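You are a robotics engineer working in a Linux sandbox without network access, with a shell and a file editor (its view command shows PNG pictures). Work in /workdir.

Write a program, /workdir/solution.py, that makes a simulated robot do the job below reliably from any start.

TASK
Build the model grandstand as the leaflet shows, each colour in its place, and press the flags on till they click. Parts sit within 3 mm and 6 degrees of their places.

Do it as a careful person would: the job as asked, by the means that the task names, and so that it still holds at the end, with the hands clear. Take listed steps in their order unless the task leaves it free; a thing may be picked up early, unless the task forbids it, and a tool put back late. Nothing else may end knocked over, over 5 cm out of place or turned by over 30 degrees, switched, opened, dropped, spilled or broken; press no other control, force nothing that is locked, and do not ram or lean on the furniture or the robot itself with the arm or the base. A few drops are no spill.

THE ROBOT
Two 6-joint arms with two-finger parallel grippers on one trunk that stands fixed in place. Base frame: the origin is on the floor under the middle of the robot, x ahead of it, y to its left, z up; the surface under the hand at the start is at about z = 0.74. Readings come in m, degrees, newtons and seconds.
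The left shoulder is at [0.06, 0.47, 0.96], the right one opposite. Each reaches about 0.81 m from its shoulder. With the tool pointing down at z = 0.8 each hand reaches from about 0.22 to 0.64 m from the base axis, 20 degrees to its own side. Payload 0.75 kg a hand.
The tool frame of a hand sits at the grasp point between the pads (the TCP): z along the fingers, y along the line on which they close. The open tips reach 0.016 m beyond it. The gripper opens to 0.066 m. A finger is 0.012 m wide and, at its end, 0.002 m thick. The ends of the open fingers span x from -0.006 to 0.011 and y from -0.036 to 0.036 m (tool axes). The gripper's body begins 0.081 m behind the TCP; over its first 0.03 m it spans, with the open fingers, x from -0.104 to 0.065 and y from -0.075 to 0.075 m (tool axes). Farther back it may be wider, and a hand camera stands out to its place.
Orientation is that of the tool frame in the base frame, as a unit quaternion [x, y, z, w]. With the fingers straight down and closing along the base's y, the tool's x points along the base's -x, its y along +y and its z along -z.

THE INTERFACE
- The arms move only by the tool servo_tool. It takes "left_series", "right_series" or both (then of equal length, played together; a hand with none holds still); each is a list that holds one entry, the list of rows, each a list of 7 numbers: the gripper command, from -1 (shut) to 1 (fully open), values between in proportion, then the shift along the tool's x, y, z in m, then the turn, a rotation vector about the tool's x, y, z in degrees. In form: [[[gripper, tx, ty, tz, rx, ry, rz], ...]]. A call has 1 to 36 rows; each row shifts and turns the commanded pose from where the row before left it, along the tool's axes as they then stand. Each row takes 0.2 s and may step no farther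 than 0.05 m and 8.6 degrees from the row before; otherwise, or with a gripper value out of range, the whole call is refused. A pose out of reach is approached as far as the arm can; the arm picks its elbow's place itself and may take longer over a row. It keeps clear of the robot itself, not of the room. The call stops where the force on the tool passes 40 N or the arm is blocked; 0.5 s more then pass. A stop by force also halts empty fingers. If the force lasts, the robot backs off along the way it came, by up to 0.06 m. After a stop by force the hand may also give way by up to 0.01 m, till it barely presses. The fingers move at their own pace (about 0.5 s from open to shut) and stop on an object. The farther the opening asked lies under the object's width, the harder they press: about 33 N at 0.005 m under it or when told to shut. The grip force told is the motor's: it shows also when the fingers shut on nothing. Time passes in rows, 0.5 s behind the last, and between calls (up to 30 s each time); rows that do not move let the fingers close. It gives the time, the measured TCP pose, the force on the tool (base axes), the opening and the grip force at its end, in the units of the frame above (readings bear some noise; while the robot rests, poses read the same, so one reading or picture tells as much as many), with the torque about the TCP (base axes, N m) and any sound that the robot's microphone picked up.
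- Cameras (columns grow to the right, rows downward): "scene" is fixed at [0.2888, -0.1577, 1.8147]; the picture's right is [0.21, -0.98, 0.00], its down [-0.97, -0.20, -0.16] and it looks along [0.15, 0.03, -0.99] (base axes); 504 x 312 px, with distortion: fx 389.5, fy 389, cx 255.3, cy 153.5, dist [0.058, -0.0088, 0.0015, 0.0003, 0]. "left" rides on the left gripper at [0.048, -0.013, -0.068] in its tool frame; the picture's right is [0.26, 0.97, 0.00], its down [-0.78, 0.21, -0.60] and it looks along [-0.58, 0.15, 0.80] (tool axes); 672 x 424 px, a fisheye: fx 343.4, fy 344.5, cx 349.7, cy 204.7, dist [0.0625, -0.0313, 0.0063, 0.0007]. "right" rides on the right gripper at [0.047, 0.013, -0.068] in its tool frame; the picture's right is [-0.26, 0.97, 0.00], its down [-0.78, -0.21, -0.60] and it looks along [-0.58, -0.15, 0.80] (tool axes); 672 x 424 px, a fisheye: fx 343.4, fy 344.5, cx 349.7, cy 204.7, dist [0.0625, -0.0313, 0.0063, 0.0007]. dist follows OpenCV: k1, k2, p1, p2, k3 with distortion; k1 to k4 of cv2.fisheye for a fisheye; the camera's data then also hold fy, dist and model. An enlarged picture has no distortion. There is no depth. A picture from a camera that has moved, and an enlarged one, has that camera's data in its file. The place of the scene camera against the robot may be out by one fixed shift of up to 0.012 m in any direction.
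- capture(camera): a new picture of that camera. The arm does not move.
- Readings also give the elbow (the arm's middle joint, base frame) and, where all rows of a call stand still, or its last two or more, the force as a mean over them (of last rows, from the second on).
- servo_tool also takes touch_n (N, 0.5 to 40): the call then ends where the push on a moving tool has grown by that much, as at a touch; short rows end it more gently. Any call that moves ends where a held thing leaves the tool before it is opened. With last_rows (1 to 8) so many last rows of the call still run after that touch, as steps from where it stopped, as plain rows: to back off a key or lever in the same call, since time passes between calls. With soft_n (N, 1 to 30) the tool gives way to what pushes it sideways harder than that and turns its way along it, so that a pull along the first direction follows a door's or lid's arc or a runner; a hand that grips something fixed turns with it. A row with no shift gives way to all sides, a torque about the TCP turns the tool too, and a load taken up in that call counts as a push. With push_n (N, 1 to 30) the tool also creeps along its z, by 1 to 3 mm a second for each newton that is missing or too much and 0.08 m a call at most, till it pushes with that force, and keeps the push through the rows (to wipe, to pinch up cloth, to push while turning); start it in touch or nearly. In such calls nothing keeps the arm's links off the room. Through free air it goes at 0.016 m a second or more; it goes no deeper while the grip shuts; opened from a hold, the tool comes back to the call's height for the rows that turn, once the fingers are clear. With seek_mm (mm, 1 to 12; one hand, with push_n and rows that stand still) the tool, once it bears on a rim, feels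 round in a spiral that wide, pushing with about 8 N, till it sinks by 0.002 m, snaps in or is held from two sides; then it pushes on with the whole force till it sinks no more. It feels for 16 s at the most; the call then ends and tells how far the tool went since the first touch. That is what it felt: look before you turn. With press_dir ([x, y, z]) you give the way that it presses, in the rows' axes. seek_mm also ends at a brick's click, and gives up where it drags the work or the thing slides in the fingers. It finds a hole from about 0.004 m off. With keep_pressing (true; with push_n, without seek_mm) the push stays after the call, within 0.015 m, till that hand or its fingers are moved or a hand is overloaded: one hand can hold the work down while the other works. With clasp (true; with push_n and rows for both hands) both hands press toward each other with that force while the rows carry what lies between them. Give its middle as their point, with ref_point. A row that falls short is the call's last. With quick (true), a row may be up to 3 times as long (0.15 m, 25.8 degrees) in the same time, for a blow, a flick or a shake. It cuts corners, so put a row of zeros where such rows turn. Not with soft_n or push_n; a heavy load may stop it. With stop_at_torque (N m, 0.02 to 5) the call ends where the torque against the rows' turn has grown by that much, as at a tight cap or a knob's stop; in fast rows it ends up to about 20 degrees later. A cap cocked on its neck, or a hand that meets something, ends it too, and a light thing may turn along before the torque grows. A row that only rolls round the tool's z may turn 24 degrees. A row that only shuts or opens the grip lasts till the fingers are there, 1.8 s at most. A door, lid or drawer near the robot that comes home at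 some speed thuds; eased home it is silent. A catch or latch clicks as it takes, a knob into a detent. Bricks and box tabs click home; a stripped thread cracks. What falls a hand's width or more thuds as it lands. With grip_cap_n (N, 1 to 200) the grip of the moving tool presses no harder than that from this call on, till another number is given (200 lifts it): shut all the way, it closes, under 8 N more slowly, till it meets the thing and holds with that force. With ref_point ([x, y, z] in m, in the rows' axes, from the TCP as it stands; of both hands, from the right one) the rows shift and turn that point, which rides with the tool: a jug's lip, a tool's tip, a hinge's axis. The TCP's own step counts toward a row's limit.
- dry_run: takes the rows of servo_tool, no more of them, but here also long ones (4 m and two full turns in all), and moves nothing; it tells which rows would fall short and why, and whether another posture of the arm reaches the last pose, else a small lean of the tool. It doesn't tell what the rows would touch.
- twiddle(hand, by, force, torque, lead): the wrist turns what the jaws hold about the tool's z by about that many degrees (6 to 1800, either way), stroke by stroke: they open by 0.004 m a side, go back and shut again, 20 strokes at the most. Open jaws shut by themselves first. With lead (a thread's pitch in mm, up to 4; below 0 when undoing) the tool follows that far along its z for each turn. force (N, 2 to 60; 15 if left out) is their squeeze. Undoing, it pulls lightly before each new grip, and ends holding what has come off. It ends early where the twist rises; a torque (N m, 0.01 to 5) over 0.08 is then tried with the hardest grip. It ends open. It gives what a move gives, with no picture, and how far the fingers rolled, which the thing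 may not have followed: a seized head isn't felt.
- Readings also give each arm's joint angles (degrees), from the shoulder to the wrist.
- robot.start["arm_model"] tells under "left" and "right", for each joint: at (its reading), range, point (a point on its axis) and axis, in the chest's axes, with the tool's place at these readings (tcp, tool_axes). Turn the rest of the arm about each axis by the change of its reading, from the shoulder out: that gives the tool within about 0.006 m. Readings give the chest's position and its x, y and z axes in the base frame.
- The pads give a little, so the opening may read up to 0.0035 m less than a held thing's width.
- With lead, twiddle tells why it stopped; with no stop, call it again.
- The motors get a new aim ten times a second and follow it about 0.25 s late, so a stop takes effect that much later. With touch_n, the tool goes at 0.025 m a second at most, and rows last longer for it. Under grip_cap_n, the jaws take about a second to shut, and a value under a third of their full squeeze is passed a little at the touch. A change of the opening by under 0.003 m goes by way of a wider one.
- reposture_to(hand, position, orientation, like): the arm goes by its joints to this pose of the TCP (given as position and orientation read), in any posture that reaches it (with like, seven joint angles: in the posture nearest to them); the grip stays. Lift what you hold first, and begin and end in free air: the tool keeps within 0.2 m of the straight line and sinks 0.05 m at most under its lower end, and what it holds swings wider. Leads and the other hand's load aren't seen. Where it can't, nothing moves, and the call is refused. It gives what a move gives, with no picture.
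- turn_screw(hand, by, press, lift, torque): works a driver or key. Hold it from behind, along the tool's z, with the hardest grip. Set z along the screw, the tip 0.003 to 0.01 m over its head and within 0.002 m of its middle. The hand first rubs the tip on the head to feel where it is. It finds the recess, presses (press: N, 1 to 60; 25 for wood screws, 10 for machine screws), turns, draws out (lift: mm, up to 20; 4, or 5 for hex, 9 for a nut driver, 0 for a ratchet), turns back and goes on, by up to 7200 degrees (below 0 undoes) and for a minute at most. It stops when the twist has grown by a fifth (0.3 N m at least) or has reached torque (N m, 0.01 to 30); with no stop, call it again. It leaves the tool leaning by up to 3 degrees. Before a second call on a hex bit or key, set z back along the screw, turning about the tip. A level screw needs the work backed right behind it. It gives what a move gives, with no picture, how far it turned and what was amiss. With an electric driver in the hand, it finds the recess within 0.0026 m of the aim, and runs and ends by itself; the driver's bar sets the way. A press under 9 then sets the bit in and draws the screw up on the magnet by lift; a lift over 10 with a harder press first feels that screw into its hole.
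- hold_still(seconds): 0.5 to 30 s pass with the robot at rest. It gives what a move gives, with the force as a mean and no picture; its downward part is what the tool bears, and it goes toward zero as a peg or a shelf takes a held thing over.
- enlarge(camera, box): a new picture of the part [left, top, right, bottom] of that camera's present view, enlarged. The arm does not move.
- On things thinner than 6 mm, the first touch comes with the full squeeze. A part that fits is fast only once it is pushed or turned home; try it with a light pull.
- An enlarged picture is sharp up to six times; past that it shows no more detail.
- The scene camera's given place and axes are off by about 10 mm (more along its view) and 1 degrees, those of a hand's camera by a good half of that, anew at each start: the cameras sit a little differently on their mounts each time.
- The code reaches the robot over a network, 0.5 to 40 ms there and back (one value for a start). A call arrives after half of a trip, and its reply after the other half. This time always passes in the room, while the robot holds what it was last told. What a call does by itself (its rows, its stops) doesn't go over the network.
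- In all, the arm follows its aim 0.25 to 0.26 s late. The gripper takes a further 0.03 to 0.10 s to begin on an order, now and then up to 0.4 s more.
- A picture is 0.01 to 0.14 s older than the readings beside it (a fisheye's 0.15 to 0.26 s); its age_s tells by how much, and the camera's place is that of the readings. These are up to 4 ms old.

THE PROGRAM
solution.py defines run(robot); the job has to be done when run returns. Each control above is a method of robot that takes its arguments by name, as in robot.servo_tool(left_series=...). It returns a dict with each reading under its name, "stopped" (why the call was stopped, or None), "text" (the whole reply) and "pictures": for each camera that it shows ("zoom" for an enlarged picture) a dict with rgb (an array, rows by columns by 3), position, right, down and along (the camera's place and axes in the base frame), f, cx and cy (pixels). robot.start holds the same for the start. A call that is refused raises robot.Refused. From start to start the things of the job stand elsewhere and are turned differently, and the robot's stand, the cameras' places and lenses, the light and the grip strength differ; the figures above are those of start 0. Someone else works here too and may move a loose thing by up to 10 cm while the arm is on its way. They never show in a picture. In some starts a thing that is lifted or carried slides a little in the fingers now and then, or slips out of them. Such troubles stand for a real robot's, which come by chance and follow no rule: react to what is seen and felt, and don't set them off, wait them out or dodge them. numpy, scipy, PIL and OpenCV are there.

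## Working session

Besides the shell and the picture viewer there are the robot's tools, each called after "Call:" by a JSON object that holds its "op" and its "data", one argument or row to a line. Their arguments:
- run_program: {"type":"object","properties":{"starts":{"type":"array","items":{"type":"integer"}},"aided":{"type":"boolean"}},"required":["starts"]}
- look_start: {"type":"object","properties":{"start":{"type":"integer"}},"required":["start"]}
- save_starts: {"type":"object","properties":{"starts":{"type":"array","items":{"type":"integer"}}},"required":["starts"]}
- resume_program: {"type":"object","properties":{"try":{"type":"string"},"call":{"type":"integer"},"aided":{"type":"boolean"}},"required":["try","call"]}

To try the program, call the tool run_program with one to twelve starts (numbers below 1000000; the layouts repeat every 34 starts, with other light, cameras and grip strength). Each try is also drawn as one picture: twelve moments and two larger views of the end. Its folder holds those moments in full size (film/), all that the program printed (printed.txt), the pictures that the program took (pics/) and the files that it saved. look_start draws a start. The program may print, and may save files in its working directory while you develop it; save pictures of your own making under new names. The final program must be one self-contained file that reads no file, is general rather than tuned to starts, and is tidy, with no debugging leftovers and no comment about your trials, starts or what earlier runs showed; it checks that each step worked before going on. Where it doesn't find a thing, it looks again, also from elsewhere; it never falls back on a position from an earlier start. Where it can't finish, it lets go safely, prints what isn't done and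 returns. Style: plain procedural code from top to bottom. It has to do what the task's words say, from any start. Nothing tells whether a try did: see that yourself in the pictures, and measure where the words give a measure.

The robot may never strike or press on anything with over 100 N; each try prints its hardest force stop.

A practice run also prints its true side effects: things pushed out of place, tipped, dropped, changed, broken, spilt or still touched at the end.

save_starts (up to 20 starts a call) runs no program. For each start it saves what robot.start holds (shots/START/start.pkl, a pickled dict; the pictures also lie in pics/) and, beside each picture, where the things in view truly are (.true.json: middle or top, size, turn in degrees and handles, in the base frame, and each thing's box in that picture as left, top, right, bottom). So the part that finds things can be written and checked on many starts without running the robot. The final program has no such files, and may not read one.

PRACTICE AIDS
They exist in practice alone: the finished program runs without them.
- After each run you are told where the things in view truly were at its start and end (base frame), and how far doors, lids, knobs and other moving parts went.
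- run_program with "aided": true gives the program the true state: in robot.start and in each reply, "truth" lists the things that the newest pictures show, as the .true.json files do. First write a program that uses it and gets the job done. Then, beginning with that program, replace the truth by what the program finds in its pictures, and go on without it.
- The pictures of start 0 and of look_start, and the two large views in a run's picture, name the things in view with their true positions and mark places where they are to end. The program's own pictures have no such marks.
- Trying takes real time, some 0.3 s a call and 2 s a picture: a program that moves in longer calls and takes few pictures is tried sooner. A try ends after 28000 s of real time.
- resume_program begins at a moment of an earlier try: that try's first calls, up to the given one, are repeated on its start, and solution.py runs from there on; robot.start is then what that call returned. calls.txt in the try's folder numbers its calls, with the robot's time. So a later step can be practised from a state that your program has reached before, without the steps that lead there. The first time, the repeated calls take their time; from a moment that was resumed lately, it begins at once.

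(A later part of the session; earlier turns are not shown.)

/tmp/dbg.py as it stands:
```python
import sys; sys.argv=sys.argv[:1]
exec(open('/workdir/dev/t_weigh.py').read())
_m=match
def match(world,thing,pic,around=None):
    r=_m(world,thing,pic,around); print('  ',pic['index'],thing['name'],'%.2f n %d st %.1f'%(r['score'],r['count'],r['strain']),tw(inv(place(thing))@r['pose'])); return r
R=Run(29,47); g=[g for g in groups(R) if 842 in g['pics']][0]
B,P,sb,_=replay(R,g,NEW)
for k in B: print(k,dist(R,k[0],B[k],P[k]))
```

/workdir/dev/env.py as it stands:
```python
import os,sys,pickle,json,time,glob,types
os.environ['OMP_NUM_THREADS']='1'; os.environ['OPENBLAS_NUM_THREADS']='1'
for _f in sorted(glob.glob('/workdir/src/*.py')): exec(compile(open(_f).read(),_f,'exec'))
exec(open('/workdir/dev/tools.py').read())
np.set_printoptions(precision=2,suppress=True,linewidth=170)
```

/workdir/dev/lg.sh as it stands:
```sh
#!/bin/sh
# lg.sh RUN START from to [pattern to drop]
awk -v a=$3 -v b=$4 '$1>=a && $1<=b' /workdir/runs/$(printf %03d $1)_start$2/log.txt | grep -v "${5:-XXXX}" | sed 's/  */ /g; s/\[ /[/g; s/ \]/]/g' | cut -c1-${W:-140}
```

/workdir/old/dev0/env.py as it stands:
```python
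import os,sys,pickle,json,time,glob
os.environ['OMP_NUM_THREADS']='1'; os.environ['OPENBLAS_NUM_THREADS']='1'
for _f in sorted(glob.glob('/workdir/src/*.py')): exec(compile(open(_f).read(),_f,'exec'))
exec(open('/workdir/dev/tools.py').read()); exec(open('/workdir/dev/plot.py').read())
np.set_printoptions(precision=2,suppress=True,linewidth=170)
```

```bash
cd /workdir && (timeout 575 python dev/t_weigh.py 29:43 29:47 29:50 29:36 29:46  > /tmp/a.txt 2>&1 &) ; timeout 575 python dev/t_weigh.py 29:37 29:39 29:41 29:44 29:48 27:40 > /tmp/b.txt 2>&1; cat /tmp/a.txt /tmp/b.txt
```

```text
29 43 base plate@741 old 13.8 new 1.4 | roof@741 old 13.5 new 1.3 (0.00 0.00) | right flag@741 old 7.8 new 1.2 (0.67 0.80)
29 43 base plate@758 old 0.5 new 11.1 | base plate@759 old 0.2 new 10.9 | roof@758 old 0.6 new 11.3 (0.32 0.00) | roof@759 old 0.2 new 11.0 (0.32 0.00)
29 43 base plate@761 old 9.6 new 11.0 | base plate@762 old 5.6 new 10.6 | roof@761 old 12.0 new 10.8 (0.42 0.00) | roof@762 old 6.3 new 10.6 (0.42 0.00)
29 43 base plate@764 old 11.4 new 15.3 | base plate@765 old 0.4 new 9.0 | roof@764 old 13.2 new 18.3 (0.23 0.00) | roof@765 old 0.3 new 9.1 (0.23 0.00)
29 43 base plate@784 old 0.9 new 9.1 | base plate@785 old 0.5 new 9.8 | roof@784 old 0.8 new 9.8 (0.18 0.00) | roof@785 old 0.4 new 9.7 (0.18 0.00)
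29 43 base plate@789 old 0.5 new 9.0 | roof@789 old 0.4 new 9.0 (0.44 0.00) | right flag@789 old 12.0 new 9.3 (0.59 0.22) | right flag@790 old 7.5 new 8.6 (0.59 0.22)
29 43 base plate@793 old 0.3 new 8.3 | roof@793 old 0.3 new 8.4 (0.41 0.00) | right flag@793 old 12.3 new 8.9 (0.56 0.22) | right flag@794 old 6.9 new 9.1 (0.56 0.22)
29 43 base plate@802 old 8.6 new 3.6
29 43 groups 46
29 47 base plate@719 old 0.3 new 2.7
29 47 left frame@729 old 4.6 new 1.0 (0.76 0.54) | left frame@730 old 4.3 new 1.2 (0.76 0.54) | middle frame@729 old 5.7 new 0.7 (0.50 0.43) | middle frame@730 old 5.6 new 1.0 (0.50 0.43)
29 47 base plate@841 old 6.8 new 0.2 | roof@841 old 8.0 new 0.2 (0.68 0.00) | right flag@842 old 8.2 new 0.1 (0.52 0.82)
29 47 base plate@851 old 1.8 new 1.6
29 47 base plate@860 old 10.3 new 0.6 | roof@860 old 10.9 new 0.5 (0.56 0.00) | right flag@861 old 10.3 new 0.3 (0.77 0.79)
29 47 base plate@865 old 1.1 new 3.2 | base plate@866 old 0.5 new 3.2 | roof@865 old 1.2 new 3.4 (0.27 0.00) | roof@866 old 0.4 new 3.1 (0.27 0.00)
29 47 back left post@925 old 7.1 new 1.2 (0.69 0.57) | back left post@926 old 5.2 new 1.0 (0.69 0.57)
29 47 groups 69
29 50 base plate@709 old 4.7 new 4.0 | base plate@713 old 4.7 new 4.0 | roof@709 old 3.6 new 4.2 (0.00 0.00) | roof@713 old 3.6 new 4.2 (0.00 0.00)
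29 50 groups 46
29 36 left frame@672 old 2.7 new 0.7 (0.66 0.46) | left frame@673 old 2.5 new 0.9 (0.66 0.46) | middle frame@672 old 2.6 new 0.4 (0.68 0.34) | middle frame@673 old 2.4 new 0.5 (0.68 0.34)
29 36 base plate@753 old 3.2 new 0.5 | roof@753 old 4.5 new 0.4 (0.00 0.00)
29 36 right frame@787 old 5.4 new 0.8 (0.52 0.42) | green figure@787 old 6.4 new 0.2 (0.61 0.46)
29 36 groups 52
29 46 base plate@471 old 0.1 new 8.0 | base plate@472 old 4.7 new 10.7 | back left post@471 old 4.1 new 13.1 (0.51 0.74) | back left post@472 old 2.1 new 11.2 (0.51 0.74)
29 46 base plate@475 old 7.5 new 5.3 | base plate@476 old 9.7 new 0.6 | back left post@475 old 9.8 new 6.1 (0.69 0.66)
29 37 base plate@335 old 4.7 new 3.4 | blue row@335 old 6.7 new 3.4 (0.00 0.00)
29 37 yellow board@439 old 5.6 new 0.8 (0.83 0.62) | yellow board@440 old 5.9 new 0.9 (0.83 0.62)
29 37 base plate@628 old 2.4 new 0.6
29 37 base plate@707 old 3.6 new 0.8
29 37 groups 46
29 39 middle frame@590 old 4.4 new 1.0 (0.72 0.52) | middle frame@591 old 5.1 new 0.6 (0.72 0.52)
29 39 base plate@611 old 2.7 new 1.7 | base plate@612 old 2.3 new 2.0
29 39 groups 76
29 41 base plate@744 old 4.7 new 2.4 | roof@744 old 2.9 new 2.2 (0.00 0.00) | left flag@744 old 9.0 new 3.1 (0.78 0.77)
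29 41 groups 24
29 44 left frame@662 old 5.0 new 0.8 (0.72 0.61) | left frame@663 old 4.2 new 0.6 (0.72 0.61)
29 44 groups 56
29 48 middle frame@705 old 3.2 new 0.5 (0.88 0.56) | middle frame@706 old 3.5 new 1.9 (0.88 0.56)
29 48 back right post@840 old 3.6 new 0.9 (0.80 0.60) | back right post@841 old 3.4 new 1.7 (0.80 0.60)
29 48 groups 24
27 40 wall@441 old 5.4 new 1.9 (0.63 0.69) | wall@442 old 5.6 new 1.7 (0.63 0.69)
27 40 base plate@906 old 7.9 new 1.2
27 40 base plate@912 old 3.1 new 3.7
27 40 base plate@924 old 2.9 new 0.7
27 40 base plate@930 old 1.6 new 4.9
27 40 base plate@1040 old 4.0 new 1.3 | roof@1040 old 3.4 new 1.1 (0.70 0.00) | right flag@1040 old 2.5 new 1.0 (0.80 0.80)
27 40 groups 90
```

```bash
cd /workdir && W=150 dev/lg.sh 29 37 408 452 'kit score' | grep -v "n 0 strain" | head -110; sed -i 's/R=Run(29,47); g=\[g for g in groups(R) if 842/R=Run(int(A[1]),int(A[2])); g=[g for g in groups(R) if int(A[3])/; s/^import sys; sys.argv/import sys; A=sys.argv[:]; sys.argv/' /tmp/dbg.py; python /tmp/dbg.py 29 37 440 | grep -v kit
```

```text
 408 654.8 fingers r 0.0 -> 3.1
 409 656.9 drive r 6 CONTACT miss [0.57 -0.14 1.57] 0.28 F [0.1 -0.7 -6.6] w 3.1
 410 656.9 fit 410 R yellow board score 0.93 n 50 strain 0.4 d [-0.02 0.28 0.32 0.54 0.51 -0.24] sd [0.09 1.33 0.9 1.63 0.18 0.24]
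 410 656.9 PLAN yellow board right 2.0 pad [-0.16 -15.21 29.21] w 4.0 tilt 0 az 21 build 
 411 662.4 drive r 21 free miss [2.11 -1.19 1.42] 0.35 F [-9.6 -11.2 1.] w 3.1
 412 667.5 drive l 19 free miss [-0.34 0.24 -0.1] 0.18 F [-7.3 5.3 5.2] w 66.0
 412 667.5 fingers l 66.0 -> 66.0
 414 667.5 fit 413 R base plate score 0.96 n 39 strain 0.1 d [0.44 -0.28 -0.22 -0.04 -0.03 -0.01] sd [0.15 0.75 1.65 0.42 0.42 0.12]
 414 667.5 fit 414 L base plate score 0.92 n 254 strain 0.9 d [0.61 1.24 -0.04 0.21 0.13 -0.03] sd [0.04 0.96 0.43 0.08 0.3 0.04]
 414 667.5 fit 413 R yellow board score 0.90 n 57 strain 0.5 d [0.19 0.15 0.41 0.3 -0.25 -0.01] sd [0.08 1.27 0.77 1.34 0.15 0.21]
 414 667.5 fit 414 L yellow board score 0.93 n 53 strain 1.4 d [-0.04 -0.88 -1.54 -1.14 0.06 0.17] sd [0.05 0.62 0.66 0.82 0.14 0.05]
 415 670.8 drive r 9 free miss [0.06 0.94 1.69] 0.58 F [0.7 1.6 2.2] w 3.1
 416 673.2 drive r 7 free miss [-1.11 1.46 0.32] 0.32 F [-9.7 -11.7 0.5] w 3.1
 418 673.2 fit 417 R base plate score 0.95 n 37 strain 0.1 d [0.27 -0.01 -0.09 0. -0.01 -0.] sd [0.14 1.23 0.74 0.39 0.29 0.12]
 418 673.2 fit 418 L base plate score 0.78 n 267 strain 2.3 d [-0.08 -0.36 0.3 -0.01 0.04 0.03] sd [0.05 0.38 0.2 0.06 0.08 0.03]
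 418 673.2 fit 417 R yellow board score 0.95 n 58 strain 0.3 d [0.05 0.06 0.16 0.12 -0.01 -0.] sd [0.06 0.74 0.56 0.69 0.1 0.1]
 418 673.2 fit 418 L yellow board score 0.91 n 77 strain 0.7 d [-0. 0.97 0.05 -0.04 0.08 0.02] sd [0.08 0.49 0.15 0.1 0.12 0.1]
 418 673.2 off yellow board [-1.19 2.72 16.16 0.31 -0.1 -0.04]
 419 675.1 drive r 3 free miss [-0.37 1.38 0.15] 0.48 F [1.5 2.8 2.9] w 3.1
 420 677.3 drive r 6 CONTACT miss [-0.34 0.47 1.66] 0.14 F [-0.2 -0.3 3.7] w 3.1
 422 677.3 fit 421 R base plate score 0.87 n 39 strain 0.5 d [0.13 0.08 0.62 0.01 0.02 0.03] sd [0.15 1.18 0.68 0.4 0.27 0.13]
 422 677.3 fit 422 L base plate score 0.68 n 244 strain 0.1 d [-0.01 0.03 -0.03 0. 0.01 -0.02] sd [0.07 0.31 0.18 0.05 0.07 0.04]
 422 677.3 fit 421 R yellow board score 0.95 n 45 strain 0.1 d [0.01 0.11 0.16 0.22 0.03 -0.08] sd [0.09 0.94 0.58 0.96 0.16 0.18]
 422 677.3 fit 422 L yellow board score 0.92 n 92 strain 1.4 d [0.13 0.49 0.61 -0.11 -0.14 0.01] sd [0.09 0.96 0.25 0.11 0.13 0.09]
 422 677.3 off yellow board [-0.3 1.09 9.38 0.14 -0.16 0.02]
 423 680.1 drive r 7 CONTACT miss [-0.79 1.33 2.94] 0.18 F [1.6 1.4 4.2] w 3.1
 425 680.1 fit 424 R base plate score 0.87 n 39 strain 0.1 d [0.13 0.05 0.29 -0.03 0. 0.02] sd [0.15 1.28 0.68 0.43 0.25 0.13]
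 425 680.1 fit 425 L base plate score 0.71 n 241 strain 1.6 d [-0.06 -0.17 0.28 -0.03 0.01 -0.] sd [0.06 0.29 0.17 0.05 0.07 0.04]
 425 680.1 fit 424 R yellow board score 0.95 n 62 strain 0.6 d [0.36 0.16 0.1 0.38 -0.66 -0.09] sd [0.07 1.05 0.56 0.94 0.13 0.17]
 425 680.1 fit 425 L yellow board score 0.89 n 70 strain 1.2 d [0.13 0.55 0.27 0.04 -0.15 -0.01] sd [0.05 1.15 0.29 0.11 0.12 0.05]
 425 680.1 off yellow board [-0.29 1.57 9.67 0.53 -0.8 -0.01]
 425 680.1 RIM yellow board 1.7 [-0.22 5.82 10.85 0.86 -0.74 -0.05]
 426 683.6 drive r 10 CONTACT miss [-2.83 3.79 2.81] 0.87 F [-7. -7.4 3.4] w 3.1
 428 683.6 fit 427 R base plate score 0.83 n 38 strain 12.6 d [-1.64 1.06 0.33 0.1 0.11 0.64] sd [0.17 0.32 0.72 0.46 0.26 0.16]
 428 683.6 fit 428 L base plate score 0.18 n 199 strain 10.8 d [-0.64 -0.58 0.43 -0.03 0.03 -0.04] sd [0.13 0.32 0.21 0.05 0.07 0.07]
 428 683.6 fit 428 L base plate score 0.66 n 229 strain 1.2 d [-1.7 -0.67 -0.32 0.15 0.22 0.81] sd [0.07 0.59 0.27 0.1 0.17 0.04]
 428 683.6 fit 428 L base plate score 0.22 n 190 strain 13.6 d [-1.22 -4.98 -1.52 -0.01 0.31 0.09] sd [0.12 0.56 0.34 0.04 0.09 0.07]
 428 683.6 fit 428 L base plate score 0.66 n 229 strain 0.2 d [-1.7 -0.69 -0.3 0.15 0.19 0.81] sd [0.07 0.59 0.27 0.1 0.17 0.04]
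 428 683.6 fit 428 L base plate score 0.69 n 197 strain 0.4 d [-1.64 -2.45 0.11 0.01 -0.02 0.81] sd [0.07 0.4 0.27 0.04 0.1 0.04]
 428 683.6 fit 427 R yellow board score 0.94 n 47 strain 0.5 d [-0. 0.15 0.09 0.34 -0.31 0.54] sd [0.1 0.97 0.55 0.99 0.18 0.21]
 428 683.6 fit 428 L yellow board score 0.62 n 69 strain 23.6 d [-1.85 1.18 0.45 0.59 -0.32 0.22] sd [0.07 1.21 0.36 0.29 0.17 0.07]
 428 683.6 off yellow board [0.27 7.07 9.02 1.4 -0.9 -0.04]
 428 683.6 RIM yellow board 1.6 [0.3 9.26 9.95 2.12 -0.79 -0.1]
 429 688.5 drive r 14 CONTACT miss [-1.67 4.95 5.36] 1.00 F [-6.1 -4.9 4.7] w 3.1
 431 688.5 fit 430 R base plate score 0.89 n 38 strain 1.0 d [-0.63 0.13 -0.1 -0.08 0.03 0.16] sd [0.16 1.22 0.75 0.48 0.29 0.14]
 431 688.5 fit 431 L base plate score 0.62 n 202 strain 22.0 d [-0.75 -0.14 -0.2 0.03 0.08 0.25] sd [0.08 0.34 0.22 0.05 0.09 0.05]
 431 688.5 fit 430 R yellow board score 0.78 n 61 strain 3.5 d [0.22 0.28 0.32 0.61 -1.14 1.35] sd [0.1 0.98 0.63 1.04 0.16 0.22]
 431 688.5 fit 431 L yellow board score 0.40 n 91 strain 1.0 d [-0.04 0.38 0.29 0.68 0.14 -0.17] sd [0.1 0.88 0.44 0.5 0.23 0.13]
 431 688.5 fit 430 R yellow board score 0.71 n 37 strain 3.0 d [3.17 4.61 4.26 11.72 1.77 -0.59] sd [0.18 4.54 4.22 4.16 0.73 0.43]
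 431 688.5 fit 431 L yellow board score 0.45 n 48 strain 7.5 d [-0.09 0.96 -5.36 4.86 -1.03 -0.84] sd [0.1 1.22 1.25 1.62 0.25 0.1]
 431 688.5 fit 431 L yellow board score 0.66 n 71 strain 0.6 d [0.82 2.9 -0.53 3.99 -0.93 -0.36] sd [0.07 1.53 0.4 0.28 0.25 0.08]
 431 688.5 fit 430 R yellow board score 0.52 n 56 strain 8.3 d [-0.07 -0.28 0.33 -0.09 -0.94 -0.11] sd [0.09 1.83 0.59 0.55 0.18 0.14]
 431 688.5 off yellow board [-0.21 4.28 11.95 2.01 -1.53 1.37]
 432 691.0 drive r 4 CONTACT miss [-0.24 -0.93 -0.51] 0.34 F [-9.5 -10.9 1.7] w 3.1
 433 692.4 drive r 2 free miss [0.15 -0.64 1.5] 0.34 F [2.2 2.2 2.4] w 3.1
 434 694.7 drive r 7 free miss [-0.53 1.53 2.85] 0.20 F [-6.9 -8.2 4.8] w 3.1
 436 694.7 fit 435 R base plate score 0.96 n 39 strain 1.5 d [-0.46 0.34 -0.24 0.05 0.03 0.36] sd [0.15 1.47 0.8 0.48 0.35 0.13]
 436 694.7 fit 436 L base plate score 0.62 n 246 strain 23.6 d [-0.15 -0.12 0.05 0.03 0.08 0.38] sd [0.07 0.34 0.18 0.05 0.08 0.05]
 436 694.7 fit 435 R yellow board score 0.79 n 60 strain 1.8 d [0.78 -0.17 0.05 -0.51 -1.01 0.25] sd [0.1 1.04 0.66 1.03 0.18 0.25]
 436 694.7 fit 436 L yellow board score 0.53 n 95 strain 4.2 d [0.09 -0.33 0.28 -0.47 -0.2 0.41] sd [0.06 1.2 0.34 0.26 0.18 0.08]
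 436 694.7 fit 435 R yellow board score 0.95 n 37 strain 4.4 d [-1.57 -5.77 -1.99 -11.28 10.11 0.45] sd [0.06 4.73 4.37 5.02 0.49 0.19]
 436 694.7 fit 436 L yellow board score 0.36 n 85 strain 1.1 d [-0.06 -1.82 0.29 -1.47 -0.25 0.03] sd [0.09 4.14 2.59 2.67 0.29 0.18]
 436 694.7 fit 436 L yellow board score 0.93 n 61 strain 2.5 d [-0.13 -0.74 6.55 1.71 3.21 -1.05] sd [2.4 0.57 0.14 0.11 0.17 3.]
 436 694.7 fit 435 R yellow board score 0.75 n 42 strain 0.5 d [-0.17 -0.02 -0.11 -0.05 0.01 -0.05] sd [0.06 1.5 0.48 0.48 0.15 0.15]
 436 694.7 off yellow board [0.13 1.15 25.07 1.77 3.08 -1.52]
 437 699.4 drive r 15 free miss [-0.58 2.05 1.1] 0.55 F [11.3 14.6 -2.6] w 3.1
 438 701.7 drive r 7 CONTACT miss [-0.57 2.31 4.22] 0.60 F [-5.2 -5. 5.1] w 3.1
 440 701.7 fit 439 R base plate score 0.89 n 36 strain 0.3 d [-0.2 0.03 0.51 0.06 0.02 0.01] sd [0.15 1.67 0.76 0.48 0.33 0.13]
 440 701.7 fit 440 L base plate score 0.71 n 213 strain 2.7 d [-0.33 -0.21 0.3 -0.03 0.05 0.01] sd [0.07 0.32 0.17 0.05 0.08 0.04]
 440 701.7 fit 439 R yellow board score 0.68 n 52 strain 2.7 d [0.46 0.18 0.02 0.46 -0.87 1.01] sd [0.1 1.6 0.71 1.05 0.23 0.25]
 440 701.7 fit 440 L yellow board score 0.54 n 92 strain 7.7 d [0.07 -1.51 0.15 -0.18 0.04 -0.49] sd [0.09 0.63 0.48 0.43 0.23 0.1]
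 440 701.7 fit 439 R yellow board score 0.85 n 41 strain 0.8 d [0.56 2.36 2.51 7.35 -0.18 -0.08] sd [0.29 4.38 4.04 2.38 0.87 0.36]
 440 701.7 fit 440 L yellow board score 0.66 n 51 strain 3.0 d [-0.17 -0.87 -5.8 -0.59 -1.31 -0.] sd [0.1 1.04 0.91 0.93 0.22 0.09]
 440 701.7 fit 440 L yellow board score 0.71 n 89 strain 1.6 d [-3. -0.81 0.73 -0.25 -1.05 -4.08] sd [0.04 1.74 2.25 1.85 0.22 0.06]
 440 701.7 fit 439 R yellow board score 0.28 n 54 strain 0.4 d [0.05 -0.68 -1.05 0.9 -0.14 -0.] sd [0.1 1.91 1.1 1.01 0.28 0.14]
 440 701.7 off yellow board [0.1 5.07 8.06 7.18 -1.73 0.11]
 441 710.0 drive r 33 CONTACT miss [-1.36 2.16 3.32] 0.59 F [-6.9 -7.2 4.4] w 3.1
 443 710.0 fit 442 R base plate score 0.92 n 37 strain 1.9 d [-0.37 0.41 -0.17 -0.06 0.03 0.41] sd [0.15 1.84 0.76 0.49 0.34 0.14]
 443 710.0 fit 443 L base plate score 0.60 n 209 strain 21.9 d [-0.81 -0.23 0.21 0. 0.06 0.18] sd [0.09 0.3 0.17 0.05 0.06 0.05]
 443 710.0 fit 443 L base plate score 0.73 n 199 strain 0.5 d [-0.54 -1.42 0.17 -0.38 0.2 0.47] sd [0.11 0.56 0.35 0.22 0.13 0.07]
 443 710.0 fit 443 L base plate score 0.70 n 178 strain 29.5 d [-1.71 -3.24 -0.6 0.03 0.14 0.36] sd [0.09 0.37 0.24 0.03 0.09 0.05]
 443 710.0 fit 442 R yellow board score 0.81 n 63 strain 4.9 d [0.51 0.28 0.04 1.39 -1.61 1.11] sd [0.12 1.95 0.77 1.2 0.18 0.27]
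 443 710.0 fit 443 L yellow board score 0.85 n 66 strain 12.6 d [0.15 0.49 0.43 3.7 -0.01 -0.85] sd [0.08 0.68 0.44 0.43 0.18 0.07]
 443 710.0 off yellow board [0.02 1.25 10.45 5.52 -1.77 0.22]
 444 716.8 drive r 25 CONTACT miss [-0.03 1.59 1.32] 0.41 F [14.9 20.1 -2.5] w 3.1
 446 716.8 fit 445 R base plate score 0.95 n 38 strain 1.3 d [-0.08 0.23 -1.19 -0. -0.04 0.07] sd [0.15 1.82 0.72 0.47 0.33 0.14]
 446 716.8 fit 446 L base plate score 0.70 n 223 strain 0.9 d [-0.02 0.04 0.08 -0. 0.01 0.06] sd [0.07 0.32 0.18 0.05 0.07 0.04]
 446 716.8 fit 445 R yellow board score 0.87 n 51 strain 0.6 d [0.02 0.34 0.38 0.77 -0.06 0.15] sd [0.11 1.74 0.56 1.02 0.17 0.27]
 446 716.8 fit 446 L yellow board score 0.79 n 53 strain 3.3 d [-0.19 0.42 0.11 1.04 0.39 -0.29] sd [0.07 0.78 0.21 0.15 0.21 0.08]
 446 716.8 off yellow board [0.05 0.74 8.99 2.59 -0.36 0.15]
 446 716.8 RIM yellow board 0.7 [0.11 2.19 9.48 2.69 -0.28 0.13]
 447 720.6 drive r 12 CONTACT miss [-0.07 2.6 8.04] 0.45 F [6.5 8.7 0.9] w 3.1
 449 720.6 fit 448 R base plate score 0.92 n 18 strain 3.3 d [-1.18 0.28 0.19 0.11 0.09 0.24] sd [0.3 1.82 1.06 0.49 0.31 0.17]
 449 720.6 fit 449 L base plate score 0.61 n 212 strain 26.7 d [-0.96 -0.27 0.22 -0. 0.04 0.16] sd [0.1 0.26 0.15 0.04 0.06 0.06]
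 449 720.6 fit 449 L base plate score 0.73 n 214 strain 0.4 d [-0.38 1.34 0.67 0.11 0.13 0.45] sd [0.09 0.66 0.28 0.1 0.13 0.05]
 449 720.6 fit 449 L base plate score 0.23 n 233 strain 2.6 d [-0.43 1.15 0.29 -0.03 -0.1 0.04] sd [0.13 0.61 0.38 0.04 0.11 0.07]
 449 720.6 fit 449 L base plate score 0.73 n 214 strain 0.1 d [-0.37 1.38 0.7 0.11 0.12 0.46] sd [0.09 0.67 0.28 0.1 0.13 0.05]
 449 720.6 fit 449 L base plate score 0.68 n 221 strain 1.2 d [-1.43 2.72 0.77 0. -0.17 0.74] sd [0.09 0.4 0.24 0.04 0.08 0.05]
 449 720.6 fit 448 R yellow board score 0.78 n 65 strain 2.3 d [-0.73 0.27 0.05 0.63 1.4 -0.11] sd [0.08 1.7 0.5 0.9 0.16 0.2]
 449 720.6 fit 449 L yellow board score 0.71 n 85 strain 3.8 d [-0.61 -1.05 -0.55 1.19 0. -0.1] sd [0.06 0.63 0.3 0.27 0.17 0.06]
 449 720.6 off yellow board [0.62 2.21 13.2 3.23 0.14 -0.35]
 450 723.4 drive r 4 CONTACT miss [-0.65 -3.14 -9.56] 0.76 F [6.2 7.2 -2.4] w 3.1
 450 723.4 TROUBLE the yellow board doesn't go in
 451 724.4 STEP yellow board
 451 724.4 PLAN yellow board right 17.2 pad [-0.52 -14.95 27.78] w 4.0 tilt 19 az -85 hand [325. 13. 922. 61. 0. -38.] 
 452 730.2 drive l 19 free miss [-1.8 -0.69 2.22] 0.20 F [6. -2.2 3.8] w 66.0
   439 base plate 0.89 n 36 st 0.3 [-0.2   0.03  0.53  0.06  0.02  0.01]
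   440 base plate 0.71 n 214 st 2.6 [-0.33 -0.21  0.29 -0.03  0.05  0.01]
   439 yellow board 0.68 n 53 st 2.2 [ 0.44  0.14 -0.    0.38 -0.99  0.81]
   440 yellow board 0.56 n 91 st 4.8 [ 0.09 -0.72  0.2   0.1   0.01 -0.46]
   439 yellow board 0.91 n 39 st 1.5 [ 1.65  0.9  -3.54  2.07 -4.2   0.74]
   440 yellow board 0.74 n 50 st 3.3 [-1.04 -3.81  0.33  1.49  2.31 -0.36]
   440 yellow board 0.75 n 80 st 1.7 [-2.79  1.76 -0.23  1.53 -0.99 -4.07]
   439 yellow board 0.28 n 55 st 0.3 [ 0.03 -0.05 -0.    0.07 -0.21 -0.01]
('base plate', 439) 0.723362281162392
('base plate', 440) 0.6963936296434396
('yellow board', 439) 0.8193782200355213
('yellow board', 440) 0.9475890827921917
```

```bash
cd /workdir && wc -l src/*.py && cat src/j_job.py
```

```text
   274 src/a_geom.py
   180 src/b_fit.py
   108 src/c_arm.py
   179 src/d_parts.py
   325 src/e_world.py
   131 src/f_room.py
   109 src/g_move.py
   269 src/h_find.py
   206 src/h_hunt.py
   250 src/i_plan.py
   414 src/j_job.py
  2445 total


# ---------------------------------------------------------------- taking and leaving parts

def about_pad(part, shift_mm, turn_deg):
    """The covariance of a held part's twist, from standard deviations at the pads, in the tool's axes."""
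    return spread_about(inv(part["local"]) @ pose(PAD), shift_mm, turn_deg)


def middle_of(part):
    return moved(place(part), part["shape"]["middle"])


def shows_paint(world, pic, part):
    """Whether the part's paint shows where the part is believed to be, as far as that place can be seen."""
    _, camera, blockers = view_of(world, pic, part)
    own = [s for s, paint in zip(part["shape"]["bulk"], part["shape"]["paints"]) if paint == "own"]
    points = moved(place(part), np.concatenate([s["middle"] + k * (s["corners"] - s["middle"]) for s in own for k in (0.3, 0.6)]))
    uv = to_pixels(pic, moved(inv(camera), points))
    uv = uv[in_picture(pic, uv, 2) & ~shaded(blockers, camera[:3, 3], points, 1 * MM)]
    return len(uv) < 5 or (paint_maps(tints(sample(smooth(pic), uv[None])), pic["camera"], [part["paint"]]) > 0).mean() > 0.25


def inspect(world, arms, part, doubt, point=None, half=None):
    """Measures the kit, the part's support and the part in new pictures by the arms' cameras.
    Gives whether the part is there, or None where too little of its place shows."""
    pics = [take_picture(world, arm, point, half) for arm in arms]
    for pic in pics:
        observe_kit(world, pic, *[part["support"]] * part["support"].get("built", False))
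    score = observe(world, part, pics, doubt)
    if score is not None:
        least = 0.5 if part["shape"]["stands"] and not part["shape"]["frail"] else 0.42
        return bool(score > 0.62 or score > least and any(shows_paint(world, pic, part) for pic in pics))


def check_load(world, arms, part, point, half):
    """Measures how the part sits in the fingers, even if it has slid far."""
    for doubt in (about_pad(part, 4, 8), about_pad(part, (7, 1, 7), (6, 25, 6))):
        if part["clicked"] or inspect(world, arms, part, doubt, point, half) is not False:
            return
    need(False, f"the {part['name']} has shifted in the fingers")


def stand_off(world, arm, T):
    """The nearest pose above or behind a tool pose that leaves room for the errors of a long move."""
    steps = np.array(list(itertools.product((0, 0.015, 0.03), (0, 0.01, 0.02, 0.035, 0.05))))
    Ts = np.array([raised(T @ pose((0, 0, -back)), height) for back, height in steps])
    room = clearance(arm_clouds(arm, Ts, arm["width"], arm["held"]), surroundings(world, arm, arm["held"]))
    return Ts[np.argmax(room.clip(None, 0.014) - steps @ (0.1, 0.05) - (joints_for(arm, Ts)[1] < 0))]


def opening(world, T, grasp, width):
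    """How wide the fingers may open round a grasp at the tool pose T: the wider the better, if nothing is near."""
    Ts = np.array([T @ pose((0, 0, -share * grasp["back"])) for share in (0, 0.3, 0.6, 1)])
    near = [s for s in obstacles(world) + [s for arm in world["arms"] if arm["held"] for s in gripper_solids(place(arm["hand"]), arm["width"])]
            if norm(s["middle"] - T[:3, 3]) < s["radius"] + 0.12]
    widths = np.minimum(width + 2 * np.array([GAP, 6 * MM, 8 * MM, 10 * MM]), OPEN)
    room = np.array([clearance(hand_clouds(np.tile(Ts, (4, 1, 1)), widths.repeat(4)), [s]).reshape(4, 4).min(1) for s in near])
    return widths[(room > np.minimum(room[:, :1] - 0.3 * MM, 7 * MM)).all(0)].max()


def let_go(world, arm, T=None):
    """Takes the load off the arm, keeping the pads where the tool pose T puts them, opens the fingers a little
    and draws them back."""
    part, grasp = arm["held"], arm["grasp"]
    drive(world, arm, place(arm["hand"])[None], False)
    if T is not None:
        settle(world, arm, T, 0.6, 5)
    arm["held"] = None
    if arm["grip"] == -1:
        set_fingers(world, arm, opening(world, place(arm["hand"]), grasp, max(grasp["width"], arm["width"])))
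    if part and part["parent"] is arm["hand"]:
        attach(world, part, world["kit"])
    arm["grasp"] = None
    slide(world, arm, place(arm["hand"]) @ pose((0, 0, -grasp["back"])), 0.006)


def take(world, arm, part, grasp):
    """Grips a part that lies, stands or is held out by the other hand, and brings it clear."""
    other, shape, G = other_arm(world, arm), part["shape"], grasp["G"]
    wide = opening(world, place(part) @ G, grasp, grasp["width"])
    behind, doubt = G @ pose((0, 0, -grasp["back"])), spread_about(pose(shape["middle"]), 3, 4)
    part["tried"], part["lay"] = G, part["lay"] if other["held"] else inv(place(world["kit"])) @ place(part)

    def expect(condition, trouble):
        if not condition and not other["held"]:
            lose(world, part)
        need(condition, trouble)

    if not other["held"]:
        go_home(world, other)
    if wide > arm["width"] and clearance(hand_clouds(place(arm["hand"])[None], wide), obstacles(world))[0] < 4 * MM:
        go_home(world, arm)
    set_fingers(world, arm, wide)
    travel(world, arm, stand_off(world, arm, place(part) @ behind))
    there = inspect(world, [arm], part, doubt)
    if shape["frail"]:
        there = inspect(world, [arm], part, doubt, middle_of(part), 0.04)
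    expect(there is not False, f"the {part['name']} is no longer where it was")
    if "flag" in part["name"]:
        need(not find_cloth(world, take_picture(world, arm, middle_of(part), 0.045), part), f"the {part['name']} stands turned")
    arm["grasp"] = grasp
    slide(world, arm, place(part) @ behind)
    settle(world, arm, place(part) @ behind, 1.5, 4)
    slide(world, arm, place(part) @ G @ pose((0, 0, -1 * MM)), 0.006)
    inspect(world, [arm], part, None, moved(place(arm["hand"]), PAD), 0.045)
    settle(world, arm, place(part) @ G, 0.7, 1.2)
    off = twist_of(inv(G @ pose(PAD)) @ inv(place(part)) @ place(arm["hand"]) @ pose(PAD))
    need(norm(off[:3]) < 3 * MM, f"the fingers don't get to the {part['name']}")
    set_fingers(world, arm, 0.0)
    expect(0.6 * grasp["narrow"] - 1 * MM < arm["width"] < grasp["width"] + 4 * MM, f"the fingers missed the {part['name']}")
    if arm["width"] + 1.5 * MM < (grasp["width"] + grasp["narrow"]) / 2:
        G = grasp["square"]
    arm["held"] = part
    part["local"] = inv(G @ pose(PAD) @ from_twist(off * (1, 0, 1, 0.5, 1, 0)) @ pose(-PAD))
    assume(world, part, arm["hand"], part["local"], about_pad(part, (1, 0.4, 1), (1.5, 2.5, 1)))
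    if other["held"]:
        let_go(world, other)
        go_home(world, other)
    else:
        slide(world, arm, raised(place(arm["hand"]), lift_of(part) + 4 * MM), 0.006, False)
    check_load(world, [arm], part, middle_of(part), 0.02 + 1.1 * shape["radius"])


def carry(world, arm, T):
    """Takes the held part to a pose, or a little off it where room is scarce."""
    go_home(world, other_arm(world, arm))
    travel(world, arm, stand_off(world, arm, T @ inv(arm["held"]["local"])))
    loosen(world, arm["held"], about_pad(arm["held"], 0.3, 0.5))


def set_down(world, arm, spot):
    """Rests the held part on a clear spot."""
    part = arm["held"]
    local = inv(place(world["kit"])) @ spot
    carry(world, arm, raised(spot, 20 * MM))
    for height, step in ((5 * MM, 0.005), (-2 * MM, 0.002)):
        inspect(world, [arm], part, about_pad(part, 4, 8))
        slide(world, arm, raised(place(world["kit"]) @ local, height) @ inv(part["local"]), step, height > 0)
    let_go(world, arm)
    assume(world, part, world["kit"], local, spread_about(poses(local[:3, :3].T, part["shape"]["middle"]), (2, 2, 0.5), (1, 1, 2)))


def put_aside(world, arm):
    """Lets the held part go just above the mat, in whatever way brings it lowest."""
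    part, kit, solids = arm["held"], place(world["kit"]), obstacles(world, arm["held"])
    R = np.concatenate([about(2, np.arange(0, 360, 45.0)) @ about(1, 180.0 - tilt) @ about(2, roll)
                        for tilt in (0, 30, 55) for roll in (0.0, 90.0, 180.0, 270.0)])
    Ts = (poses(R, moved(kit, MAT_SPOTS[::3])[:, None]) @ pose(-moved(part["local"], part["shape"]["middle"]))).reshape(-1, 4, 4)
    Ts = Ts[joints_for(arm, raised(Ts, 0.03))[1] > 8]
    lowest = np.min([cloud[..., 2].min(1) - pad for cloud, pad in arm_clouds(arm, Ts, arm["width"], part)], 0)
    heights = kit[2, 3] + (MAT + 3) * MM - lowest
    Ts = raised(Ts, heights)
    room = clearance(arm_clouds(arm, Ts, OPEN, part), standing(world, solids))
    T = Ts[np.argmin(heights - room + (joints_for(arm, Ts)[1] < 3) + 0.01 * Ts[:, 2, 2])]
    carry(world, arm, raised(T, 20 * MM) @ part["local"])
    slide(world, arm, T, 0.004, False)
    let_go(world, arm)
    lose(world, part)


# ---------------------------------------------------------------- putting parts in

def off_goal(part, goal):
    """By how much each of the part's feet lies off its place, and by how many degrees it is turned."""
    feet, T = part["shape"]["feet"], inv(place(part["support"])) @ place(part)
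    return moved(T, feet) - moved(goal, feet), norm(turn_of(inv(goal) @ T))


def sits_right(part, goal):
    """Whether a part is down in its place."""
    off, turn = off_goal(part, goal)
    return np.abs(off[:, 2]).max() < 1.9 * MM and np.linalg.norm(off, axis=1).max() < 2.6 * MM and turn < 5


def confirm(world, arms, part, goal):
    """Whether a part sits in its place, as the arms' cameras see it or else from other sides."""
    shape, sights = part["shape"], []
    for _ in range(3):
        if sights or not arms:
            assume(world, part, part["support"], goal, SNUG)
            points = moved(place(part), shape["skin"][thinned(np.arange(len(shape["skin"])), 30)[0]])
            arms = [arm for arm in world["arms"] if go_and_see(world, arm, points, 0.14 + shape["radius"], (35, 20, 55), [], sights)]
        loosen(world, part, spread(1, 1.5))
        there = inspect(world, arms, part, spread(3, 6), middle_of(part), 0.03 + 0.8 * shape["radius"])
        if there and sits_right(part, goal):
            return True
        sights += [unit(middle_of(part) - place(arm["camera"])[:3, 3]) for arm in arms]
    attach(world, part, world["kit"])
    if not there or np.linalg.norm(off_goal(part, goal)[0], axis=1).max() > 2.6 * MM:
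        lose(world, part)
    return False


def put_in(world, arm, spot):
    """Lines the held part up over a place, with the other camera looking on from the side, and puts it in.
    While it doesn't enter, it is known to stand on the rim. A loose fit that sticks well inside is left to drop."""
    part, helper = arm["held"], other_arm(world, arm)
    shape, sink, support = part["shape"], part["shape"]["sink"], part["support"]
    goal = inv(place(support)) @ spot

    def over(height, aside=(0, 0)):
        return place(support) @ pose((*aside, height)) @ goal

    def lower(*stops, step=0.0015, free=False):
        Ts = [place(arm["hand"])] + [within_reach(arm, over(*stop) @ inv(part["local"]), over(*stop)[:3, 3]) for stop in stops]
        drive(world, arm, np.concatenate([line(A, B, step) for A, B in zip(Ts, Ts[1:])]), free)
        if not free:
            loosen(world, arm["hand"], spread(0.7, 0.2))
            loosen(world, part, about_pad(part, 0.5, 1))
            loosen(world, world["plate"], CREEP)

    def measure():
        check_load(world, watchers, part, moved(over(sink), (0, 0, 0.008)), 0.03 + 0.8 * shape["radius"])
        return off_goal(part, goal)

    def enters():
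        lower((sink + 11 * MM, (-2 * MM, 0)), step=0.005, free=True)
        lower((sink + 7 * MM, (-2 * MM, 0)), (sink + 3.5 * MM,), free=True)
        off, turn = measure()
        if np.abs(off[:, :2]).max() > 1.2 * MM or turn > 2.5:
            lower((sink + 2.5 * MM,), free=True)
        aside = np.zeros(2)
        for depth in np.array([4.5, 5.5, 6, 6.5]) * MM:
            lower((sink + 0.5 * MM, aside), (sink - depth, aside))
            off, turn = measure()
            if off[:, 2].max() < sink - 2.6 * MM and turn < 6:
                return True
            aside = np.clip(aside - 0.6 * off[:, :2].mean(0), -2 * MM, 2 * MM)
            to_rim = sink - 0.2 * MM - off[:, 2]
            foot = np.abs(to_rim).argmin()
            if to_rim.min() * to_rim.max() > 0 and -3.5 * MM < to_rim[foot] < depth - 3.2 * MM:
                learn_height(world, part, shape["feet"][foot], to_rim[foot])
        return False

    def goes_home():
        height = off_goal(part, goal)[0][:, 2].max()
        for press in np.array([2, 4, 7, 10, 13] if part["clicks"] else [2, 4, 6]) * MM:
            lower((-press,), step=0.002)
            before, height = height, measure()[0][:, 2].max()
            if part["clicked"] if part["clicks"] else height < 0.8 * MM or before - 0.5 * MM < height < sink / 2:
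                return True
        return height < sink / 2

    carry(world, arm, over(lift_of(part)))
    points = np.concatenate([moved(over(height), shape["feet"]) for height in (sink + 1 * MM, sink + 12 * MM)])
    lowered = [s for height in (0, sink) for s in arm_solids(world, arm, over(height) @ inv(part["local"]))]
    sight = unit(points.mean(0) - moved(over(sink) @ inv(part["local"]), arm["camera"]["local"][:3, 3]))
    watchers = [arm] + [helper] * go_and_see(world, helper, points, 0.14 + 0.8 * shape["radius"], (30, 20, 42, 55), lowered, [sight])
    check_load(world, watchers, part, middle_of(part), 0.02 + 1.1 * shape["radius"])
    for last in (False, True):
        if enters() and goes_home() or part["clicked"]:
            break
        lower((lift_of(part),), step=0.005)
        need(not last, f"the {part['name']} doesn't go in")
    upright = over(off_goal(part, goal)[0][:, 2].mean()) @ inv(part["local"])
    let_go(world, arm, upright if shape["hold"][0, 2] > 0.05 else None)
    need(confirm(world, watchers, part, goal) or part["clicked"], f"the {part['name']} doesn't sit right")
    part.update(known=True, built=miss(goal, part["goal"], np.zeros((1, 3))) < 1 * MM)
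    assume(world, part, support, part["goal"] if part["built"] else goal, SNUG)


def review(world):
    """Looks over what shows of the model from the front; a part that no longer sits in its place is to be built again."""
    roofed = world["parts"][-1]["support"]["built"]
    built = [part for part in world["parts"] if part["built"] and not part["clicked"] and not (roofed and part["name"] == "wall")]
    points = moved(place(world["plate"]), np.array(list(itertools.product((-50, -20, 20), (-100, -40, 40, 100), (25, 70)))) * MM)
    arms = [arm for arm in world["arms"] if go_and_see(world, arm, points, 0.26, (25, 15, 35) if roofed else (50, 35, 65))]
    pics = [take_picture(world, arm, points.mean(0), 0.14) for arm in arms]
    for pic in pics:
        observe_kit(world, pic)
    scores = [observe(world, part, pics, spread(3, 6)) for part in built]
    for part, score in zip(built, scores):
        if score is not None and (score < 0.45 or not sits_right(part, part["goal"])):
            part["built"] = confirm(world, [], part, part["goal"])


# ---------------------------------------------------------------- the job

def swap(part, twin):
    """Lets two equal parts change roles."""
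    for key in ("local", "parent", "slot", "known", "hints", "lay", "tried", "failed"):
        part[key], twin[key] = twin[key], part[key]


def first_plan(world, part):
    """The plan for a part. Unless it is in a hand or on the plate, an equal one takes its turn if that is much easier."""
    if not part["known"]:
        find_again(world, part)
    step = plan(world, part, 7)
    if part["parent"] is world["kit"] and ground(world, moved(part["local"], part["shape"]["middle"])) < -5 * MM:
        for twin in world["parts"]:
            equal = twin is not part and twin["shape"] is part["shape"] and twin["paint"] == part["paint"]
            if equal and twin["known"] and not twin["built"] and step["cost"] > 9:
                swap(part, twin)
                other = plan(world, part, 7)
                if other["cost"] < step["cost"] - 2:
                    step = other
                else:
                    swap(part, twin)
    return step


def in_the_way(world, part):
    """A loose part that keeps the hands from another and can be laid aside, with the plan for that."""
    def without(parts, *gone):
        return [each for each in parts if all(each is not one for one in gone)]

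    def helps(gone):
        return np.isfinite(plan(dict(world, parts=without(world["parts"], *gone)), part, 7)["cost"])

    near = sorted((each for each in without(world["parts"], part) if each["known"] and not each["built"]),
                  key=lambda each: np.linalg.norm(moved(place(each), each["shape"]["skin"]) - middle_of(part), axis=1).min())[:5]
    if helps(gone := near):
        for each in near[::-1]:
            gone = without(gone, each) if helps(without(gone, each)) else gone
        steps = [plan(world, each, 0, ["rest"]) for each in gone]
        if steps and np.isfinite([step["cost"] for step in steps]).all():
            return gone[0], steps[0]
    lose(world, part)
    part["steps"] += 3
    need(False, f"no hand can bring the {part['name']} to its place")


def next_step(world, part):
    """Does what comes next to get the part into its place."""
    for arm in world["arms"]:
        if arm["held"] and (arm["held"] is not part or sum(G is arm["grasp"]["G"] for G in part["failed"]) > 1):
            put_aside(world, arm)
    step, kinds = first_plan(world, part), KINDS
    if np.isinf(step["cost"]) and part["parent"] is world["kit"]:
        (part, step), kinds = in_the_way(world, part), ["rest"]
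    need(np.isfinite(step["cost"]), f"no hand can move the {part['name']} on")
    arm = step["arm"]
    if not arm["held"]:
        take(world, arm, part, step["grasp"])
        anew = plan(world, part, 12 if step["kind"] == "build" else 0, kinds)
        if np.isfinite(anew["cost"]):
            step = anew
        need(step is anew or miss(part["local"], inv(step["grasp"]["G"]), part["shape"]["corners"]) < 4 * MM,
             f"the {part['name']} sits badly in the fingers")
    if step["kind"] == "hand":
        carry(world, arm, step["spot"])
        take(world, step["taker"], part, step["regrasp"])
    elif step["kind"] == "rest":
        set_down(world, arm, step["spot"])
    else:
        put_in(world, arm, step["spot"])


def recover(world):
    """After a mishap: notes what the hands have lost, lets go of what hasn't come out of the place where it lay,
    and draws the empty hands back."""
    for arm in world["arms"]:
        part, arm["held"] = arm["held"], None
        if part and arm["width"] > 1 * MM:
            send(world, arm, [], 2)
        if part and part["parent"] is arm["hand"]:
            if arm["width"] > 1 * MM:
                arm["held"] = part
            else:
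                lose(world, part)
    for arm in world["arms"]:
        part = arm["held"]
        stuck = part and miss(place(world["kit"]) @ part["lay"], place(part), part["shape"]["corners"]) < part["shape"]["sink"] + 3 * MM
        if arm["grasp"] and (stuck or not part):
            let_go(world, arm)


def attempt(world, action, *arguments):
    """Does an action and, if it goes wrong, says so and gets the hands free. Gives whether it went well."""
    for round_number in range(3):
        try:
            if round_number:
                recover(world)
            else:
                action(world, *arguments)
            return round_number == 0
        except (RuntimeError, ValueError, IndexError, world["robot"].Refused) as trouble:
            print(trouble)
    return False


def next_part(world):
    """The first part, in the leaflet's order, that can be built now. One that has failed often waits for the rest."""
    ready = [part for part in world["parts"] if not part["built"] and part["steps"] < 16 and all(each["built"] for each in part["after"])]
    return min(ready, key=lambda part: part["steps"] // 8, default=None)


def build(world):
    """Builds part after part. A grasp that ended badly is noted, so that another is tried. The model is looked
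    over before the roof goes on, and at the end."""
    roof = world["parts"][-1]["support"]
    while part := next_part(world):
        part["steps"] += 1
        if not attempt(world, next_step, part):
            part["failed"].append(part["tried"])
        if part["built"] and any(next_part(world) is each for each in (roof, None)):
            attempt(world, review)


def run(robot):
    world = make_world(robot)
    if attempt(world, get_bearings) or attempt(world, get_bearings):
        attempt(world, survey, world["parts"])
        build(world)
    for arm in world["arms"]:
        if arm["held"]:
            attempt(world, put_aside, arm)
    for arm in world["arms"]:
        attempt(world, go_home, arm)
    for part in world["parts"]:
        if not part["built"] or part["clicks"] and not part["clicked"]:
            print(f"not done: the {part['name']} " + ("didn't click" if part["built"] else "is not in its place"))
```

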